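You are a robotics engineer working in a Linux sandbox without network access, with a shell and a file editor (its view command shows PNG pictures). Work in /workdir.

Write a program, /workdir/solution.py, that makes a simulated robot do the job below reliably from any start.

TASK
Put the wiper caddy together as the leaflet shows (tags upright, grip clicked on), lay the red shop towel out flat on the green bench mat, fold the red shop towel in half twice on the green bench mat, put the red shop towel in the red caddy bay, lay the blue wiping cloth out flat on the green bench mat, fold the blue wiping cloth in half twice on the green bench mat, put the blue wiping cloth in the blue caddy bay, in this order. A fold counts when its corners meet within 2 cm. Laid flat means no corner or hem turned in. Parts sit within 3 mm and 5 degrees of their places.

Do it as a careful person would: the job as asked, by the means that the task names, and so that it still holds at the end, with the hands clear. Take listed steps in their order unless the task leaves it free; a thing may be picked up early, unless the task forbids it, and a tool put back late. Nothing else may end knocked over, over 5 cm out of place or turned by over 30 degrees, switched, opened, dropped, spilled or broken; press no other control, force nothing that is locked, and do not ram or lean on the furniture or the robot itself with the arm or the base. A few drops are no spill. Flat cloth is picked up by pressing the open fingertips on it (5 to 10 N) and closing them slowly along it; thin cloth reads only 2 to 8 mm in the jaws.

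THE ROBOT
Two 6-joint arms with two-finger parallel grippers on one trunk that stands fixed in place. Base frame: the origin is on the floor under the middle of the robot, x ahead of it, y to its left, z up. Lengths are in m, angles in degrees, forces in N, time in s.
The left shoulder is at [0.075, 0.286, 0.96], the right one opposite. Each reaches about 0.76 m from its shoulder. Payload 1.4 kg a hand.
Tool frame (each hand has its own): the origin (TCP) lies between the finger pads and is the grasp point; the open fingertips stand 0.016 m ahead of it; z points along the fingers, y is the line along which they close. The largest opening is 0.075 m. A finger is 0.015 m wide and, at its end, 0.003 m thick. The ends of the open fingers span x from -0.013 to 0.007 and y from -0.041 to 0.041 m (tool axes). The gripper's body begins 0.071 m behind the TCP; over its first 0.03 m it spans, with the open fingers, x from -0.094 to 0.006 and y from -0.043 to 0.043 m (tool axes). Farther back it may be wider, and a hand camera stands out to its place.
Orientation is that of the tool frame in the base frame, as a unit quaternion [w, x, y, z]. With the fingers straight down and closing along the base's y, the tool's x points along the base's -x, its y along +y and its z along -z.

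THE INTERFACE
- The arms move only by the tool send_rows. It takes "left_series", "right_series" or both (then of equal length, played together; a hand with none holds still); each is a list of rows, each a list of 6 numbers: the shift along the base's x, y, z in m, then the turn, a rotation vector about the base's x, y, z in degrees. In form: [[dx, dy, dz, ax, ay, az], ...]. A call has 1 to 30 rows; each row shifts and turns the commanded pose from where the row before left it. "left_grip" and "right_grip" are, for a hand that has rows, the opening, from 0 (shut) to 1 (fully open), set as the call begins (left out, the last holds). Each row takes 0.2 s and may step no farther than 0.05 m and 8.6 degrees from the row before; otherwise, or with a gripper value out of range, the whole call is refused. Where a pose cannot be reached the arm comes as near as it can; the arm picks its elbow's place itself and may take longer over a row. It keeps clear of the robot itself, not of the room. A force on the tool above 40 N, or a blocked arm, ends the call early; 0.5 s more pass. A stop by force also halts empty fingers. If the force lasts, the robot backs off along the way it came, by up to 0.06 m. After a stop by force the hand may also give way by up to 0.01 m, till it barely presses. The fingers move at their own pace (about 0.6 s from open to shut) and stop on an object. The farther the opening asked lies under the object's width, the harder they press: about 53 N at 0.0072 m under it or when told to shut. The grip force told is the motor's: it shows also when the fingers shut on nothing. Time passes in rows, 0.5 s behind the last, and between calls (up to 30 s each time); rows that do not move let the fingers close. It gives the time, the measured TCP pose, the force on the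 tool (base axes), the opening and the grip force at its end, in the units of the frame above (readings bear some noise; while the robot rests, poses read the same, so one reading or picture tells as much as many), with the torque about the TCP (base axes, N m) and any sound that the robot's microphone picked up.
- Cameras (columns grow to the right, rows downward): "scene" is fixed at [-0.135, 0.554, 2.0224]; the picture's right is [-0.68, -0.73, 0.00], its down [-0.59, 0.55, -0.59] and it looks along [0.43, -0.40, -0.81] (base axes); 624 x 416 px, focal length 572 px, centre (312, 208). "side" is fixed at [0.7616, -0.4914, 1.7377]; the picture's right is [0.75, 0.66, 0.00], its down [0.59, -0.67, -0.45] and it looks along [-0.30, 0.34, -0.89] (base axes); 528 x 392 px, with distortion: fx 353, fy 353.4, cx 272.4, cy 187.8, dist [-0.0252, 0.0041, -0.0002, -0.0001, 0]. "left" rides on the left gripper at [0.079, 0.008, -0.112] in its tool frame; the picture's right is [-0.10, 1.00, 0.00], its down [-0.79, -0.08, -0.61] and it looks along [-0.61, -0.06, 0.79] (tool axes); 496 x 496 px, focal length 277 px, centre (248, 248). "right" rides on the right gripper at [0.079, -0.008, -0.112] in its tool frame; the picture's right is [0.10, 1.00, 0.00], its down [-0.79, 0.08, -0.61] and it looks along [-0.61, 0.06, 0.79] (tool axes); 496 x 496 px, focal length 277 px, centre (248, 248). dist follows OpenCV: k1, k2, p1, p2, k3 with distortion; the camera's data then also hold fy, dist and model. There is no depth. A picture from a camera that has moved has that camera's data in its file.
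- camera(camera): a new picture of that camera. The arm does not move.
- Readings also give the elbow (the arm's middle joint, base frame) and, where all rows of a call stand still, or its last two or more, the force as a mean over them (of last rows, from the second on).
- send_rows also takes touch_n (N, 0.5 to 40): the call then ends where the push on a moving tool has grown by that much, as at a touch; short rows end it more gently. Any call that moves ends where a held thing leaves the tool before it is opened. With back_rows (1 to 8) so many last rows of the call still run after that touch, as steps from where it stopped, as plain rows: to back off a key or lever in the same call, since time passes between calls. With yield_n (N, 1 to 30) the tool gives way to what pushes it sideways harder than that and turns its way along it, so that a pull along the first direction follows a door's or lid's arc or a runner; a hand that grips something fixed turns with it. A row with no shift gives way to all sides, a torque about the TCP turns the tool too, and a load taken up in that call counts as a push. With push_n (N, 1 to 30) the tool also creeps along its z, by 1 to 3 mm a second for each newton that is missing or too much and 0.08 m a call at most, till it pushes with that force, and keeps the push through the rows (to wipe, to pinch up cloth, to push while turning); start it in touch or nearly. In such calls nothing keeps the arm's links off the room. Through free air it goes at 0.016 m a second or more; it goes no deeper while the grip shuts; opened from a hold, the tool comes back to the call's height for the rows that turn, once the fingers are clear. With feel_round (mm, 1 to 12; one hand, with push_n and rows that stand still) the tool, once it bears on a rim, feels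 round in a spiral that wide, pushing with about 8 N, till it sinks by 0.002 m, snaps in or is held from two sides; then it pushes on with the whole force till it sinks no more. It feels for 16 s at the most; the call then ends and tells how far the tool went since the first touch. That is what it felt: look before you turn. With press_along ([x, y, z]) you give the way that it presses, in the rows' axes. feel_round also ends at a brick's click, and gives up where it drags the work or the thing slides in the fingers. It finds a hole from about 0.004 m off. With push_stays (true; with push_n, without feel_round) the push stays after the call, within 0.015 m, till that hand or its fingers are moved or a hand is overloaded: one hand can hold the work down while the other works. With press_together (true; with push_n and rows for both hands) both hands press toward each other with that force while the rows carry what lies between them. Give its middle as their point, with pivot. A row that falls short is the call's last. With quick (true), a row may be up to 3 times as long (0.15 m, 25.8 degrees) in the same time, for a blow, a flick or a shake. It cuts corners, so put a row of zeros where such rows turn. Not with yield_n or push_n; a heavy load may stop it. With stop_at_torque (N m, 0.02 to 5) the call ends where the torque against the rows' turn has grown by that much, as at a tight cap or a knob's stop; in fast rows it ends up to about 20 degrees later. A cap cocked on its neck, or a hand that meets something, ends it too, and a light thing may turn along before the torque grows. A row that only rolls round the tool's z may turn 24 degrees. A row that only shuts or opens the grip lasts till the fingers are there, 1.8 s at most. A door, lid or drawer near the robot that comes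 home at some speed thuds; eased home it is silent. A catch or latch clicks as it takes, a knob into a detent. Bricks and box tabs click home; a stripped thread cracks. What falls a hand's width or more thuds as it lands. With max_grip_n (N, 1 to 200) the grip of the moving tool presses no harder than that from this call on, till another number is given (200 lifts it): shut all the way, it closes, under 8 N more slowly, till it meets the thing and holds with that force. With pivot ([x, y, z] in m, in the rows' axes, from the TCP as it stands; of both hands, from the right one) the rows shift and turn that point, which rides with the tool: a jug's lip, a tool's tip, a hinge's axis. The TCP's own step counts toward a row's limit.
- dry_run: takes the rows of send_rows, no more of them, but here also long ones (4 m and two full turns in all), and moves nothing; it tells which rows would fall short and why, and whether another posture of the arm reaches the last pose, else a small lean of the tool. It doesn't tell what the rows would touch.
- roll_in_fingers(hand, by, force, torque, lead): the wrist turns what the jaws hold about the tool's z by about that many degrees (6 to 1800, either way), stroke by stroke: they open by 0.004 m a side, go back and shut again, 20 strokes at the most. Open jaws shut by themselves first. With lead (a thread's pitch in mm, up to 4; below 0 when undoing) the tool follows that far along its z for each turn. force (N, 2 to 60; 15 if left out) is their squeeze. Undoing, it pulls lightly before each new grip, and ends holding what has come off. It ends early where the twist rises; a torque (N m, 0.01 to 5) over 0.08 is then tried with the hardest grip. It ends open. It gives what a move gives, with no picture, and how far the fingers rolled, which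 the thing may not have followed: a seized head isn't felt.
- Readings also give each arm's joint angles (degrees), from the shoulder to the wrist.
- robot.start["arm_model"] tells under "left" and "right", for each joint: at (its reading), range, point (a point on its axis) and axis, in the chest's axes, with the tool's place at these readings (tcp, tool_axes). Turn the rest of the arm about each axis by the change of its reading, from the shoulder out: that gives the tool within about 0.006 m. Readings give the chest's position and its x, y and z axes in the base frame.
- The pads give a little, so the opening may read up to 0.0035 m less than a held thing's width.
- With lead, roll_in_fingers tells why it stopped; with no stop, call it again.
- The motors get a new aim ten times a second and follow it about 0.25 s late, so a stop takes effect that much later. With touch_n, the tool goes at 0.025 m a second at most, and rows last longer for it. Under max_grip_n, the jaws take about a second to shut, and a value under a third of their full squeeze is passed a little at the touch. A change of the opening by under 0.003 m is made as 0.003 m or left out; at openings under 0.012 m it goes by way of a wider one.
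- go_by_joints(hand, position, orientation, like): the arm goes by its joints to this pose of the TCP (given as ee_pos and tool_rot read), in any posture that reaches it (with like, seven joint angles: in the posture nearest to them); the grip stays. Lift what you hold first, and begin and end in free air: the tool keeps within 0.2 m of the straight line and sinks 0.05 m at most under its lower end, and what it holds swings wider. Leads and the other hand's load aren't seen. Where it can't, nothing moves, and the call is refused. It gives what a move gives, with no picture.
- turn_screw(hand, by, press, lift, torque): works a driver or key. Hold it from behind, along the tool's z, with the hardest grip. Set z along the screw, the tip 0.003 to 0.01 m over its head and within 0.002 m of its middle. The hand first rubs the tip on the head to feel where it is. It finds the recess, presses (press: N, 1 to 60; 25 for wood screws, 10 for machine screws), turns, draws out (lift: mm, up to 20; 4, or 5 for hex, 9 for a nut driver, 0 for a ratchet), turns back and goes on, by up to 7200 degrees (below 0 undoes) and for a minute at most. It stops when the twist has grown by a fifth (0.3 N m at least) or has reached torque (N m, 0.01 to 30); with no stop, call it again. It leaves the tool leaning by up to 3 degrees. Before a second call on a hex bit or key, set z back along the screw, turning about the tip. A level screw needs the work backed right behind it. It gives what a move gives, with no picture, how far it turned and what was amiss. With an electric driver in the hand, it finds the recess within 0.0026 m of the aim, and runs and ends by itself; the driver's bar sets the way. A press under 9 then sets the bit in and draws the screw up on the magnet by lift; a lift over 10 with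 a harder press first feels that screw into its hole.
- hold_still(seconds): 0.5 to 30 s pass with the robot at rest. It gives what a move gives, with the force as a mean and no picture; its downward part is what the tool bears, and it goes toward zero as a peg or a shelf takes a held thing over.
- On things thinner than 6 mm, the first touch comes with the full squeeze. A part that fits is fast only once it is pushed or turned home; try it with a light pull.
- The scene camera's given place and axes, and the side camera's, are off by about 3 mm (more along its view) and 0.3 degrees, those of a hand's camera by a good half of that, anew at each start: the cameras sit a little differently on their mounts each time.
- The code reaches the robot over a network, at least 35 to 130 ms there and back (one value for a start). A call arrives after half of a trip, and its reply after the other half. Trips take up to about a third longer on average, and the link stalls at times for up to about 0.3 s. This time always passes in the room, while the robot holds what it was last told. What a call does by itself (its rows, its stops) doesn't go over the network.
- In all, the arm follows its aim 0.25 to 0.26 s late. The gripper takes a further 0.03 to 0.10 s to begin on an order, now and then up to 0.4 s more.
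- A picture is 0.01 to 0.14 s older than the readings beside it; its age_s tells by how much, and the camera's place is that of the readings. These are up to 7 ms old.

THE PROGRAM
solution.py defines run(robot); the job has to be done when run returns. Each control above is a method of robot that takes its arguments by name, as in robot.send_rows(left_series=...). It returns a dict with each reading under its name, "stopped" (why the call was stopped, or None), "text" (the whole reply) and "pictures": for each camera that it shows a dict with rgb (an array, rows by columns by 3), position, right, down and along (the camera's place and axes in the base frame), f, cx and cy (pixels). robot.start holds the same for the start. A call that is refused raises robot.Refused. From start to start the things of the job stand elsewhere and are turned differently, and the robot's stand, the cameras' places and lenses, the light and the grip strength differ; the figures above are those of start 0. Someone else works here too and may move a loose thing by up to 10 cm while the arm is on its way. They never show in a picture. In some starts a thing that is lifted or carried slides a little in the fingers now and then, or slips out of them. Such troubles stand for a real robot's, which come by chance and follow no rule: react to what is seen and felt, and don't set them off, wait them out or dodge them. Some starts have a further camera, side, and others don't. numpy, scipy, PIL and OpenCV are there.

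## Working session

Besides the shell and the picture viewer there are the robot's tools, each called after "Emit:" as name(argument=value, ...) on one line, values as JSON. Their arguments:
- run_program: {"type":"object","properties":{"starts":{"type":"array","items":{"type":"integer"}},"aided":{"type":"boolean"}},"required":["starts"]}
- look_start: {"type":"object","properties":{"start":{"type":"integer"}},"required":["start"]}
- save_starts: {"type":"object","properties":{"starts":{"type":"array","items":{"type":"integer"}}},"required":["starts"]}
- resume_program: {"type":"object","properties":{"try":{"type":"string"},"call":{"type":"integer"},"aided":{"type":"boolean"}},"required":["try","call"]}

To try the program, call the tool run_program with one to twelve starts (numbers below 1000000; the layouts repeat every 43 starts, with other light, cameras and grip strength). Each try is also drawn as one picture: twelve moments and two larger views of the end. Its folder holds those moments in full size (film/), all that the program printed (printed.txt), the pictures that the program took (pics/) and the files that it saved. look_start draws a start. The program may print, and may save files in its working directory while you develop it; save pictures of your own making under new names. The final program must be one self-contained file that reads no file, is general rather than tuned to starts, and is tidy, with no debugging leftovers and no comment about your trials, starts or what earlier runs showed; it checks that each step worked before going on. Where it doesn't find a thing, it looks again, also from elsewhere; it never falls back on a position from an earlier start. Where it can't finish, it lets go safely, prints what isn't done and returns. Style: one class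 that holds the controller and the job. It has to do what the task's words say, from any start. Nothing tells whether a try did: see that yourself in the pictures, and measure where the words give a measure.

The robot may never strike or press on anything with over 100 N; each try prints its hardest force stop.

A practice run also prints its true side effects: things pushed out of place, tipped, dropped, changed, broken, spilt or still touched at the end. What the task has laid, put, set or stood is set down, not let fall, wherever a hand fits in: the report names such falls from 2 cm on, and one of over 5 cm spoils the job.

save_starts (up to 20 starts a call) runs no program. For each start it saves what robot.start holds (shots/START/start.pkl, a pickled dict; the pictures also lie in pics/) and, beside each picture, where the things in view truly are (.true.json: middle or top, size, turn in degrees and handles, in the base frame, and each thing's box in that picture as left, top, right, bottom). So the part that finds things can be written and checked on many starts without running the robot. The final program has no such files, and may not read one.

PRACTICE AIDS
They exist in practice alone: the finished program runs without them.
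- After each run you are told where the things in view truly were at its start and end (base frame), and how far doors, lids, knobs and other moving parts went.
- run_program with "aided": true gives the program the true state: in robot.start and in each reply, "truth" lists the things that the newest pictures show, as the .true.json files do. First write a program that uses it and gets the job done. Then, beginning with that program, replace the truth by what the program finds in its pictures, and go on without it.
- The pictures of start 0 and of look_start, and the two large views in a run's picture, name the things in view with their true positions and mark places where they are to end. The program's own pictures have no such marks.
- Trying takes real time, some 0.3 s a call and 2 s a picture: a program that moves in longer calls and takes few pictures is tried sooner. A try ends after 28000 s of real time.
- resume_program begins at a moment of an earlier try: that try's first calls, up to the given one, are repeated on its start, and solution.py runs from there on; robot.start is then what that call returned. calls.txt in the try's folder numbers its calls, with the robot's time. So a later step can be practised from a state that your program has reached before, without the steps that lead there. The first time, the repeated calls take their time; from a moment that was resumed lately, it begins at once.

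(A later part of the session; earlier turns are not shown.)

View /workdir/v/a.png

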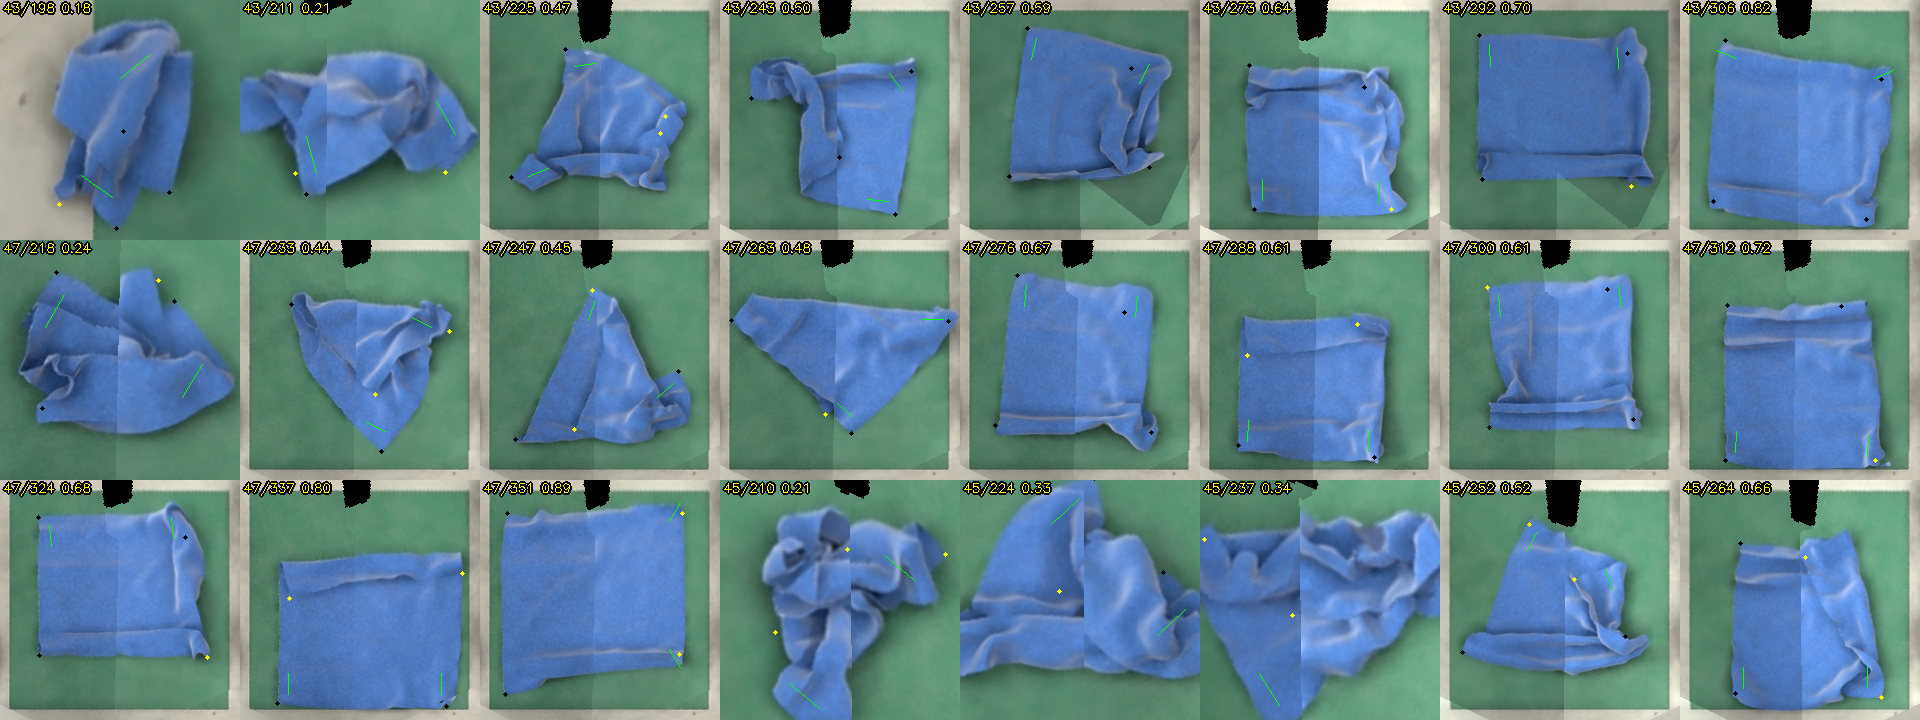

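```bash
cd /workdir; ls; wc -l src/*; cat src/10_head.py
```

```text
__pycache__
bak
build.sh
dev
exp
pics
runs
shots
solution.py
src
start0
tools
v
  534 src/10_head.py
  104 src/15_parts.py
  405 src/20_core.py
  246 src/30_assembly.py
  144 src/40_cloth.py
  316 src/50_fold.py
 1749 total
"""Assemble the wiper caddy, then spread, fold and stow the two cloths.

Places are in metres in the bench frame: its origin is on the bench top under
the middle of the green mat, x runs away from the robot, y to its left, z up.
A pose is a pair (position, rotation matrix).
"""
import itertools
import re

import cv2
import numpy as np
from scipy.ndimage import gaussian_filter1d, maximum_filter1d
from scipy.optimize import least_squares, minimize
from scipy.spatial.transform import Rotation

HANDS = ('left', 'right')
SIDE = {'left': 1, 'right': -1}
OTHER = {'left': 'right', 'right': 'left'}
X, Y, Z = np.eye(3)

# The robot.
FINGERS_DOWN = np.diag([-1.0, 1.0, -1.0])
ARM_FOOT = np.array([0.06, 0.3, 0.96])
SHOULDER_OFFSET, UPPER_ARM, WRIST_LINK = 0.02, 0.264, 0.074
FOREARM = np.array([0.245, 0.0, 0.06])
WRIST_TO_TCP = np.array([0.044, 0.0, 0.1663])
TOOL_IN_WRIST = np.array([[0.0, 0.0, 1.0], [0.0, 1.0, 0.0], [-1.0, 0.0, 0.0]])
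JOINT_RANGE = np.radians([[-148, 173], [-88, 118], [30, 175], [-88, 88], [2, 178], [-118, 118]])
JOINT_STIFFNESS = np.array([80.0, 80.0, 80.0, 10.0, 10.0, 10.0])
TRUNK_FRONT, TRUNK_TOP, NEAREST_REACH = 0.16, 0.9, 0.17
FULL_OPENING = 0.075
FINGERTIP = 0.016
# Balls (x, y, z in the tool frame, radius) that cover the fingers, the gripper and its camera.
HAND_BALLS = np.array([[-0.003, 0, 0.0, 0.018], [-0.02, 0, -0.03, 0.03], [-0.02, 0.025, -0.065, 0.03],
                       [-0.02, -0.025, -0.065, 0.03], [-0.072, 0.025, -0.065, 0.03], [-0.072, -0.025, -0.065, 0.03],
                       [-0.048, 0, -0.11, 0.036], [-0.048, 0, -0.16, 0.036], [0.03, 0, -0.118, 0.014],
                       [0.077, 0, -0.118, 0.018]])
FINGER_OUTLINE = np.array([[0.004, 0, 0.018], [0.004, 0.003, 0.018], [0.003, 0.029, -0.056], [0.003, 0.029, -0.07],
                           [0.003, 0, -0.07], [-0.05, 0, -0.028], [-0.095, 0, -0.045]])
BODY_OUTLINE = np.array([[0.003, 0, -0.052], [0.003, 0.05, -0.052], [0.0, 0.05, -0.11], [0.0, 0, -0.11]])
# Spread of the terms that make up an arm's pose error, as error_terms() orders them.
ERROR_SPREAD = np.r_[[0.03] * 6, [0.01] * 3, [0.012] * 2, [0.0025] * 3, 0.0023, [0.0005] * 5,
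                     [0.012] * 3, [0.003] * 12, [0.0005] * 3]
POSE_NOISE = np.r_[[0.0007] * 3, [0.0015] * 3]

# The bench, the mat, the caddy and the leaflet.
BENCH_HEIGHT = 0.74
MAT_HALF, MAT_TOP, MAT_COLOUR = 0.165, 0.002, np.array([0.65, 1.0, 0.8])
PATCH_HALF, PATCH_TOP = np.array([0.06, 0.065]), 0.005
BAY_X = {'red': -0.0972, 'blue': 0.0972}
CADDY_HALF, CADDY_TOP = np.array([0.193, 0.1]), 0.05
CADDY_WALLS = [((0, 0.0985, 0), (0.386, 0.003, 0.05)), ((0, -0.0985, 0), (0.386, 0.003, 0.05)),
               ((0.1915, 0, 0), (0.003, 0.2, 0.05)), ((-0.1915, 0, 0), (0.003, 0.2, 0.05))]
LEAFLET_SIZE, LEAFLET_LEAN = (0.02, 0.42, 0.306), 30

# The caddy's parts: their sizes, how high their feet are in their stands, and how much of them a stand hides.
PART_SIZE = {'divider': (0.192, 0.005, 0.084), 'grip': (0.09, 0.024, 0.026),
             'red tag': (0.06, 0.004, 0.07), 'blue tag': (0.06, 0.004, 0.07)}
PART_FOOT = {'divider': 0.006, 'grip': 0.001, 'red tag': 0.006, 'blue tag': 0.006}
STAND_DEPTH = 0.02
# Where their feet belong in the caddy's frame (place and yaw), and how high above that they begin to go in.
PART_SEAT = {'divider': ((0, 0, 0.004), 90), 'grip': ((0, 0, 0.074), 90),
             'red tag': ((-0.0997, 0.1028, 0.004), 0), 'blue tag': ((0.0997, 0.1028, 0.004), 0)}
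PART_MOUTH = {'divider': 0.046, 'grip': 0.014, 'red tag': 0.032, 'blue tag': 0.032}
PART_MATCH = 0.36
CARRY_HEIGHT = 0.19

# The cloths, and the part of the bench that is mapped to find them.
CLOTH_SIDE, CLOTH_TOP = 0.27, 0.004
FOLDED_SIZE = CLOTH_SIDE / np.array([(1, 1), (2, 1), (2, 2)])
PINCH_WIDTH, PINCH_FORCE = 0.036, 7.0
OVERHANG, SCOOP_ASIDE = 0.01, 0.015
SPREAD_STEPS = 45
MAP_LOW, MAP_HIGH, MAP_STEP = np.array([-0.3, -0.22]), np.array([0.38, 0.6]), 0.0015


# ---------------------------------------------------------------- geometry

def unit(vector):
    vector = np.asarray(vector, float)
    return vector / (np.linalg.norm(vector, axis=-1, keepdims=True) + 1e-12)


def length(vector):
    return np.linalg.norm(vector, axis=-1)


def cross(a, b):
    return a[..., 0] * b[..., 1] - a[..., 1] * b[..., 0]


def turn(axis, degrees):
    return from_rotvec(np.radians(degrees) * unit(axis))


def from_rotvec(vector):
    return cv2.Rodrigues(np.asarray(vector, float))[0]


def to_rotvec(rotation):
    return Rotation.from_matrix(rotation).as_rotvec()


def heading(vector):
    return np.degrees(np.arctan2(vector[1], vector[0]))


def toward(degrees):
    return np.array([np.cos(np.radians(degrees)), np.sin(np.radians(degrees)), 0.0])


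def wrap(degrees, period=360):
    return (degrees + period / 2) % period - period / 2


def at_height(point, z):
    return np.array([point[0], point[1], z])


def shifted(pose, shift):
    return pose[0] + shift, pose[1]


def compose(outer, inner):
    return outer[0] + outer[1] @ inner[0], outer[1] @ inner[1]


def inverse(pose):
    return -pose[1].T @ pose[0], pose[1].T


def carried(pose, points):
    """Points given in the frame of the pose, in the outer frame."""
    return np.asarray(points, float) @ pose[1].T + pose[0]


def nudged(pose, twist, about=None):
    """The pose shifted by twist[:3] and turned by twist[3:] about a point (its origin if left out)."""
    about = pose[0] if about is None else about
    rotation = from_rotvec(twist[3:6])
    return about + twist[:3] + rotation @ (pose[0] - about), rotation @ pose[1]


def twist_between(start, end):
    return np.r_[end[0] - start[0], to_rotvec(end[1] @ start[1].T)]


def hand_rotation(yaw, lean=0.0, lean_heading=None):
    """Fingers down and turned by yaw, then with their tips swung out toward lean_heading."""
    lean_heading = yaw if lean_heading is None else lean_heading
    return turn(toward(lean_heading - 90), lean) @ turn(Z, yaw) @ FINGERS_DOWN


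def tipped(tilt):
    """The rotation that tips the upright toward a level vector by as many degrees as that is long."""
    return from_rotvec(np.radians(np.cross(Z, tilt)))


def swing_and_yaw(rotation):
    """Split a hand's rotation into the swing from straight down (a rotation vector) and the yaw."""
    swing = unit(np.cross(-Z, rotation[:, 2])) * np.arccos(np.clip(-rotation[2, 2], -1, 1))
    return swing, heading(-(from_rotvec(-swing) @ rotation)[:, 0])


def jacobian(function, x):
    value = function(x)
    return value, np.stack([(function(x + 1e-6 * e) - value) / 1e-6 for e in np.eye(len(x))], 1)


# ---------------------------------------------------------------- the arms, in the robot's base frame

def arm_joints(hand, pose):
    """The joint angles for a tool pose, and the least room to a limit (below 0: out of reach)."""
    side = SIDE[hand]
    wrist = pose[0] - pose[1] @ WRIST_TO_TCP - ARM_FOOT * [1, side, 1]
    azimuth = np.arctan2(wrist[1], wrist[0])
    c, s = np.cos(azimuth), np.sin(azimuth)
    m = np.array([[c, s, 0], [-s, c, 0], [0, 0, 1]]) @ pose[1] @ TOOL_IN_WRIST.T
    pitch, sway, roll = np.arctan2(-m[2, 0], m[0, 0]), np.arcsin(np.clip(m[1, 0], -1, 1)), np.arctan2(-m[1, 2], m[1, 1])
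    out = np.hypot(wrist[0], wrist[1]) - SHOULDER_OFFSET - WRIST_LINK * np.cos(pitch)
    up = wrist[2] + WRIST_LINK * np.sin(pitch)
    forearm = length(FOREARM)
    stretch = (out ** 2 + up ** 2 - UPPER_ARM ** 2 - forearm ** 2) / (2 * UPPER_ARM * forearm)
    bend = np.arccos(np.clip(stretch, -1, 1))
    shoulder = np.arctan2(out, up) - np.arctan2(forearm * np.sin(bend), UPPER_ARM + forearm * np.cos(bend))
    elbow = bend + np.arctan2(FOREARM[2], FOREARM[0])
    q = np.array([-side * azimuth, shoulder, elbow, pitch - shoulder - elbow + np.pi / 2,
                  np.pi / 2 + side * sway, -side * roll])
    return q, min((q - JOINT_RANGE[:, 0]).min(), (JOINT_RANGE[:, 1] - q).min(), 1.5 * (1 - stretch))


def arm_axes(hand, q):
    """The direction of each joint's axis, a point on it, and the tool's pose."""
    side = SIDE[hand]
    base = from_rotvec(-side * q[0] * Z)
    upper = base @ from_rotvec(q[1] * Y)
    fore = upper @ from_rotvec((q[2] - np.pi / 2) * Y)
    link = fore @ from_rotvec(q[3] * Y)
    wrist = link @ from_rotvec(side * (q[4] - np.pi / 2) * Z)
    points = np.cumsum([ARM_FOOT * [1, side, 1], SHOULDER_OFFSET * base[:, 0], UPPER_ARM * upper[:, 2],
                        fore @ FOREARM, WRIST_LINK * link[:, 0], 0.035 * wrist[:, 0]], axis=0)
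    axes = np.array([-side * Z, base[:, 1], base[:, 1], base[:, 1], side * link[:, 2], -side * wrist[:, 0]])
    tool = wrist @ from_rotvec(-side * q[5] * X) @ TOOL_IN_WRIST
    return axes, points, (points[4] + tool @ WRIST_TO_TCP, tool)


def arm_balls(hand, pose):
    """The centres and radii of balls that cover the hand and then the arm."""
    axes, points, _ = arm_axes(hand, arm_joints(hand, pose)[0])
    raised = points[2] + 0.05 * unit(np.cross(points[3] - points[2], axes[2]))
    centres = np.vstack([carried(pose, HAND_BALLS[:, :3]), points[4] + 0.066 * SIDE[hand] * axes[4],
                         np.linspace(points[3], raised, 6), np.linspace(points[2], points[1], 5)])
    return centres, np.r_[HAND_BALLS[:, 3], 0.046, 0.052, [0.056] * 5, 0.066, [0.056] * 4]


def ball_gap(a, b):
    return (length(a[0][:, None] - b[0][None]) - a[1][:, None] - b[1][None]).min()


def jaw_points(pose, opening):
    """Points all over both fingers and the gripper's body."""
    body = np.array(list(itertools.product((-0.094, 0.006), (0, 0.043), (-0.071, -0.101))))
    ends = np.vstack([list(itertools.combinations(corners, 2)) for corners in (FINGER_OUTLINE + opening / 2 * Y, body)])
    half = np.linspace(ends[:, 0], ends[:, 1], 9).reshape(-1, 3)
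    return carried(pose, np.r_[half, half * [1, -1, 1]])


def box_corners(foot, size):
    return carried(foot, np.array(list(itertools.product((-0.5, 0.5), (-0.5, 0.5), (0, 1)))) * size)


def box_gap(points, foot, size):
    """How far points lie outside a box, given by the pose under its middle and its size."""
    off = abs(carried(inverse(foot), points) - size[2] / 2 * Z) - np.array(size) / 2
    return length(np.maximum(off, 0)) + np.minimum(off.max(-1), 0)


def error_terms(hand, pose, play):
    """How the true tool moves off its reading (6 x n) with each source of error: joint zeros,
    the arm's mounting, the hand's mounting, backlash, sag under weight and eccentric encoders."""
    q = arm_joints(hand, pose)[0]
    axes, points, _ = arm_axes(hand, q)
    joints = np.c_[np.cross(axes, pose[0] - points), axes]
    masses = np.array([1.3, 1.0, 0.45, 0.4, 0.7])
    centres = np.r_[(points[1:4] + points[2:5]) / 2, [points[5], points[5] + 0.05 * pose[1][:, 2]]]
    loads = [2 * masses[i - 1:] @ np.cross(centres[i - 1:] - points[i], -Z) @ axes[i] for i in (1, 2, 3)]
    nothing = np.zeros((3, 3))
    return np.vstack([joints, np.eye(3, 6), np.c_[np.cross([X, Y], pose[0] - points[0]), [X, Y]],
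                      np.c_[nothing, pose[1].T], joints * play[:, None], joints[1:4] * np.c_[loads],
                      joints * np.sin(q)[:, None], joints * np.cos(q)[:, None], np.c_[pose[1].T, nothing]]).T


# ---------------------------------------------------------------- pictures

def project(view, points, camera=None):
    """The pixels at which a picture shows the points."""
    position, rotation = camera or view['camera']
    local = (np.asarray(points, float) - position) @ rotation
    flat = local[..., :2] / np.maximum(local[..., 2:], 1e-3)
    square = np.minimum((flat ** 2).sum(-1, keepdims=True), 2)
    return flat * (1 + square * (view['lens'][0] + square * view['lens'][1])) * view['focus'] + view['centre']


def rays(view, pixels, camera=None):
    bent = (np.asarray(pixels, float) - view['centre']) / view['focus']
    flat = bent
    for _ in range(3 if view['lens'].any() else 0):
        square = (flat ** 2).sum(-1, keepdims=True)
        flat = bent / (1 + square * (view['lens'][0] + square * view['lens'][1]))
    return unit(np.concatenate([flat, np.ones(flat.shape[:-1] + (1,))], -1) @ (camera or view['camera'])[1].T)


def on_plane(view, pixels, z, camera=None):
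    """The points at height z that a picture shows at the pixels."""
    position = (camera or view['camera'])[0]
    direction = rays(view, pixels, camera)
    return position + direction * ((z - position[2]) / np.minimum(direction[..., 2], -1e-3))[..., None]


def sample(image, pixels, outside=0):
    """The image's values between pixels."""
    pixels = np.asarray(pixels, np.float32)
    count = pixels.size // 2
    grid = np.resize(pixels, (count // 1024 + 1, 1024, 2))
    values = cv2.remap(image, grid, None, cv2.INTER_LINEAR, borderMode=cv2.BORDER_CONSTANT, borderValue=[outside] * 3)
    return values.reshape((-1,) + image.shape[2:])[:count].reshape(pixels.shape[:-1] + image.shape[2:])


def disc(radius):
    return cv2.getStructuringElement(cv2.MORPH_ELLIPSE, (2 * radius + 1, 2 * radius + 1))


def colour_masks(rgb):
    r, g, b = np.moveaxis(cv2.GaussianBlur(rgb.astype(np.float32), (0, 0), 0.8) + 4, 2, 0)
    masks = {'green': (g > 1.18 * r) & (g > 1.07 * b),
             'red': (r > 1.3 * g) & (r > 1.3 * b) & (r - g > 2.2 * (g - b)),
             'blue': (b > 1.42 * r) & (b > 1.17 * g)}
    return {name: mask.astype(np.uint8) for name, mask in masks.items()}


def white_balance(rgb):
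    """The gains that give the mat its own colour; None if the picture shows too little of it."""
    mat = rgb[cv2.erode(colour_masks(rgb)['green'] * (rgb[..., 1] > 45), disc(4)) > 0]
    return (MAT_COLOUR / np.median(mat / mat[:, 1:2], 0)).astype(np.float32) if len(mat) > 2000 else None


def outline_points(view, mask, spacing=3):
    """Points on a mask's outline, exact to a part of a pixel, where a light grey lies beyond it."""
    mask = cv2.morphologyEx(mask, cv2.MORPH_OPEN, disc(1))
    lines = [c[::spacing, 0] for c in cv2.findContours(mask, cv2.RETR_LIST, cv2.CHAIN_APPROX_NONE)[0] if len(c) > 30]
    points = np.vstack(lines + [np.zeros((0, 2))])
    points = points[((points > 5) & (points < np.array(mask.shape[::-1]) - 6)).all(1)]
    if not len(points):
        return points
    soft = cv2.GaussianBlur(mask.astype(np.float32), (0, 0), 2)
    normals = -unit(sample(np.dstack([cv2.Sobel(soft, -1, 1, 0), cv2.Sobel(soft, -1, 0, 1)]), points))
    sideways = normals[:, None, ::-1] * [1, -1]
    for _ in range(3):
        across = points[:, None] + np.linspace(-3.5, 3.5, 15)[:, None] * normals[:, None]
        profile = sum(sample(view['image'], across + k * sideways) for k in (-1, 0, 1)) / 3
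        beyond = profile[:, -2:].mean(1)
        contrast = profile[:, :2].mean(1) - beyond
        inside = ((profile - beyond[:, None]) * contrast[:, None]).sum(2) / (length(contrast)[:, None] ** 2 + 1e-6)
        offset = inside[:, 2:-2].sum(1) / 2 - 2.75
        points = points + np.clip(offset, -2, 2)[:, None] * normals
    grey = (beyond.min(1) > 70) & (beyond.max(1) < 1.3 * beyond.min(1))
    return points[grey & (abs(offset) < 0.6) & (length(contrast) > 30)]


def rectangle_misfit(view, pixels, camera, place, half):
    """How far (in pixels) outline points lie off the edge of a level rectangle."""
    points = on_plane(view, pixels, place[0][2], camera)
    off = (abs(carried(inverse(place), points)[:, :2]) - half).max(1)
    return off / length(points - camera[0]) * view['focus'][0]


def robust_fit(misfit, covariance, scales):
    """Gauss-Newton fit from a prior that shuts out ever more of the strays; gives the
    solution, the information that the picture holds about it, and the misfit left."""
    prior = np.linalg.inv(covariance)
    x = np.zeros(len(prior))
    for scale in scales:
        off, slope = jacobian(misfit, x)
        weighted = slope.T / (1 + (off / scale) ** 2) ** 2 / scale ** 2
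        information = weighted @ slope
        x = x - np.linalg.solve(information + prior, weighted @ off + prior @ x)
    return x, information, misfit(x)


def covered(view, bodies):
    """The part of a picture that convex bodies, each given by its corners, cover, with a margin."""
    mask = np.zeros(view['image'].shape[:2], np.uint8)
    for corners in bodies:
        if (unit(corners - view['camera'][0]) @ view['camera'][1][:, 2]).mean() > 0.3:
            cv2.fillConvexPoly(mask, cv2.convexHull(np.clip(project(view, corners), -3000, 3000).astype(np.int32)), 1)
    return cv2.dilate(mask, disc(4))


def hidden_pixels(view, opening, balls):
    """The part of a picture that the camera's own gripper (if it has one) and the arms' balls may hide."""
    bodies = [carried(view['tool'], outline * [1, side, 1]) for side in ((1, -1) if 'tool' in view else ())
              for outline in (FINGER_OUTLINE + [0, opening / 2, 0], BODY_OUTLINE)]
    for centre, radius in balls:
        sight = centre - view['camera'][0]
        across = unit(np.cross(sight, view['camera'][1][:, 0]))
        bodies.append(np.array([centre + radius * turn(sight, angle) @ across for angle in range(0, 360, 30)]))
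    return covered(view, bodies)


def level_grid(low, high, step, z):
    xs, ys = np.arange(low[0], high[0], step), np.arange(low[1], high[1], step)
    return np.stack(np.broadcast_arrays(xs[:, None], ys[None, :], z), -1)


def cloth_shape(colour, views):
    """A cloth as seen from above: its mask on the bench's map, outline, area, middle and corners,
    and the points of the outline beyond which no view has seen; None if there is no cloth."""
    grid = level_grid(MAP_LOW, MAP_HIGH, MAP_STEP, CLOTH_TOP)
    share, known = np.ones(grid.shape[:2], np.float32), np.zeros(grid.shape[:2], bool)
    for view in views:
        pixels = project(view, grid)
        clear = sample(view['clear'].astype(np.float32), pixels) > 0.99
        share = np.where(clear, np.minimum(share, sample(view[colour].astype(np.float32), pixels)), share)
        known |= clear
    mask = cv2.morphologyEx((known & (share > 0.5)).astype(np.uint8), cv2.MORPH_OPEN, disc(1))
    lines = cv2.findContours(cv2.morphologyEx(mask, cv2.MORPH_CLOSE, disc(2)), cv2.RETR_EXTERNAL, cv2.CHAIN_APPROX_NONE)[0]
    line = max(lines, key=cv2.contourArea, default=None)
    if line is None or cv2.contourArea(line) * MAP_STEP ** 2 < 0.005:
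        return None
    mask = cv2.drawContours(np.zeros_like(mask), [line], -1, 1, -1)
    cells = line[:, 0, ::-1]
    outline = even_loop(MAP_LOW + MAP_STEP * cells)
    return {'colour': colour, 'mask': mask, 'outline': outline, 'area': mask.sum() * MAP_STEP ** 2,
            'depth': cv2.distanceTransform(mask, cv2.DIST_L2, 5) * MAP_STEP,
            'middle': grid[mask > 0].mean(0)[:2], 'corners': outline_corners(outline),
            'unseen': (MAP_LOW + MAP_STEP * cells)[cv2.erode(known.astype(np.uint8), disc(2))[tuple(cells.T)] == 0]}


def on_map(image, points):
    return sample(image, ((np.asarray(points)[..., :2] - MAP_LOW) / MAP_STEP)[..., ::-1])


def pinch_spot(cloth, target, yaw, width):
    """The point nearest the target at which both fingertips, that far apart, come down on the cloth."""
    points = level_grid(target - 0.06, target + 0.06, 0.002, 0.0).reshape(-1, 3)
    depth = np.min([on_map(cloth['depth'], points + way * (width / 2 + 0.002) * toward(yaw + 90) + end * toward(yaw))
                    for way in (1, -1) for end in (-0.007, 0.005)], 0)
    return points[np.argmin(length(points[:, :2] - target) + 10 * np.maximum(0.008 - depth, 0)), :2]


def even_loop(points):
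    """A closed line, smoothed, running anticlockwise in steps of one millimetre."""
    points = gaussian_filter1d(points, 1.2, axis=0, mode='wrap')
    if cross(points, np.roll(points, -1, 0)).sum() < 0:
        points = points[::-1]
    points = np.r_[points, points[:1]]
    run = np.r_[0, np.cumsum(length(np.diff(points, axis=0)))]
    return np.stack([np.interp(np.arange(0, run[-1], 0.001), run, axis) for axis in points.T], 1)


def fit_line(points):
    """A point on the best line through the points, and its direction from the first toward the last."""
    middle = points.mean(0)
    direction = np.linalg.svd(points - middle, full_matrices=False)[2][0]
    return middle, direction * np.sign(direction @ (points[-1] - points[0]))


def outline_corners(outline):
    """The jutting corners of an outline, with the direction of both sides and how far each runs straight."""
    back, ahead = outline - np.roll(outline, 14, 0), np.roll(outline, -14, 0) - outline
    bend = np.degrees(np.arctan2(cross(back, ahead), (back * ahead).sum(1)))
    corners = []
    for index in np.flatnonzero((bend > 28) & (bend == maximum_filter1d(bend, 31, mode='wrap'))):
        sides, runs = [], []
        for way in (-1, 1):
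            points = outline[(index + way * np.arange(4, 400)) % len(outline)]
            sides.append(fit_line(points[:28])[1])
            runs.append(next((n for n in range(16, 390, 4)
                              if abs(cross(unit(points[n] - points[0]), points[:n] - points[0])).max() > 0.002 + 2e-5 * n),
                             390) * 0.001)
        corners.append({'index': index, 'point': outline[index], 'sides': sides, 'runs': runs,
                        'inward': unit(sides[0] + sides[1]),
                        'angle': np.degrees(np.arccos(np.clip(sides[0] @ sides[1], -1, 1)))})
    return corners


def corner_merit(corner):
    """How much a corner of the outline looks like a corner of the cloth itself, from 0 to 1."""
    square = np.exp(-((corner['angle'] - 90) / 20) ** 2)
    pointed = np.clip((100 - corner['angle']) / 30, 0, 1)
    return square * np.prod(np.minimum(1, np.array(corner['runs']) / 0.06)) + 0.35 * pointed * (1 - square)


def likely_hems(cloth):
    """Pairs of the outline's corners with their merit, those first that most look like the ends of one hem."""
    hems = []
    for a, b in itertools.permutations(cloth['corners'], 2):
        span = b['point'] - a['point']
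        between = np.roll(cloth['outline'], -a['index'], 0)[:(b['index'] - a['index']) % len(cloth['outline'])]
        bulge = cross(between - a['point'], unit(span)).max()
        share = length(span) / CLOTH_SIDE
        straight = np.exp(-bulge / 0.025) * share ** 2
        if share > 0.4:
            merit = (0.25 + corner_merit(a)) * (0.25 + corner_merit(b)) * (0.15 + straight if share < 1.05 else 0.05)
            hems.append((merit, a, b))
    return sorted(hems, key=lambda hem: -hem[0])


def cloth_corners(cloth):
    """The corners of the four-sided figure that best fits a cloth's outline: far left, near left, near right, far right."""
    outline = cloth['outline']
    yaw = wrap(cv2.minAreaRect(outline.astype(np.float32))[2], 90)
    tips = [(outline @ toward(yaw + 45 + 90 * k)[:2]).argmax() for k in range(4)]
    lines = []
    for first, last in zip(np.roll(tips, 1), tips):
        side = np.roll(outline, -first, 0)[:max((last - first) % len(outline), 12)]
        lines.append(fit_line(side[len(side) // 12:-(len(side) // 12)]))
    return np.array([a + along * cross(b - a, across) / max(cross(along, across), 0.1)
                     for (a, along), (b, across) in zip(lines, lines[1:] + lines[:1])])


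def rectangle_faults(cloth, depth, width):
    """How a cloth's outline differs from a rectangle that lies square to the robot: by how much each side
    is too long (left, near, right, far), how much of each corner is missing, and its deepest dent or bulge."""
    corners, outline = cloth_corners(cloth), cloth['outline']
    sides = np.roll(corners, -1, 0) - corners
    off = cross(outline[:, None] - corners, unit(sides)).max(1)
    return length(sides) - [depth, width] * 2, length(outline[:, None] - corners).min(0), abs(off).max()


def hem_faults(cloth):
    """For a cloth that lies nearly open: its four tips in the order of cloth_corners(), how much of each
    is turned in, and how much too short and how dented the hem is that follows each."""
    outline = cloth['outline']
    yaw = wrap(cv2.minAreaRect(outline.astype(np.float32))[2], 90)
    ends, blunt = [], []
    for k in range(4):
        diagonal = toward(yaw + 45 + 90 * k)[:2]
        out = outline @ diagonal
        ends.append(out.argmax())
        blunt.append(np.ptp(cross(outline[out > out.max() - 0.01], diagonal)) / 2 - 0.012)
    tips = outline[ends]
    hems = np.roll(tips, -1, 0) - tips
    dents = [abs(cross(np.roll(outline, -first, 0)[:(last - first) % len(outline) + 1] - outline[first], unit(hem))).max()
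             for first, last, hem in zip(ends, np.roll(ends, -1), hems)]
    return tips, np.array(blunt), CLOTH_SIDE - length(hems), np.array(dents)


def lies_flat(cloth):
    """Whether a cloth lies on the mat, square to the robot, with no corner or hem turned in."""
    tips, blunt, short, dent = hem_faults(cloth)
    return (blunt.max() < 0.007 and abs(short).max() < 0.01 and dent.max() < 0.008 and abs(tips).max() < MAT_HALF + 0.003
            and abs(wrap(heading(tips[0] - tips[1]), 90)) < 12)


def lies_folded(cloth, folds, slack):
    """Whether a cloth lies square on the mat with the outline that it has after so many clean folds."""
    sides, missing, dent = rectangle_faults(cloth, *FOLDED_SIZE[folds])
    return (sides.min() > -0.008 - slack and sides.max() < 0.011 + slack and missing.max() < 0.007 + 0.003 * folds + slack
            and dent < 0.006 + 0.002 * folds + slack and abs(cloth['outline']).max() < MAT_HALF + 0.003 + slack)


def hem_edges(view, colour, point, inward):
    """How far inward of a point a folded cloth begins, and how far the dark edge of its upper layer lies."""
    reach = np.arange(-0.03, 0.05, 0.0005)
    lines = point + reach[:, None] * inward + np.linspace(-0.024, 0.024, 35)[:, None, None] * np.cross(Z, inward)
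    pixels = project(view, lines)
    cloth, clear, light = (sample(image.astype(np.float32), pixels).reshape(7, 5, -1).mean(1)
                           for image in (view[colour], view['clear'], np.log(view['image'].max(2) + 10)))
    lower = reach[(cloth > 0.5).argmax(1)]
    dark = cv2.morphologyEx(light, cv2.MORPH_BLACKHAT, np.ones((1, 9))) * (clear > 0.9) * (reach > lower[:, None] + 0.003)
    upper = np.where(dark.max(1) > 0.08, reach[dark.argmax(1)], lower)
    say('PINCH edges', (lower * 1000).round(1), (upper * 1000).round(1), dark.max(1).round(2))
    return np.median(lower), np.median(upper)
```

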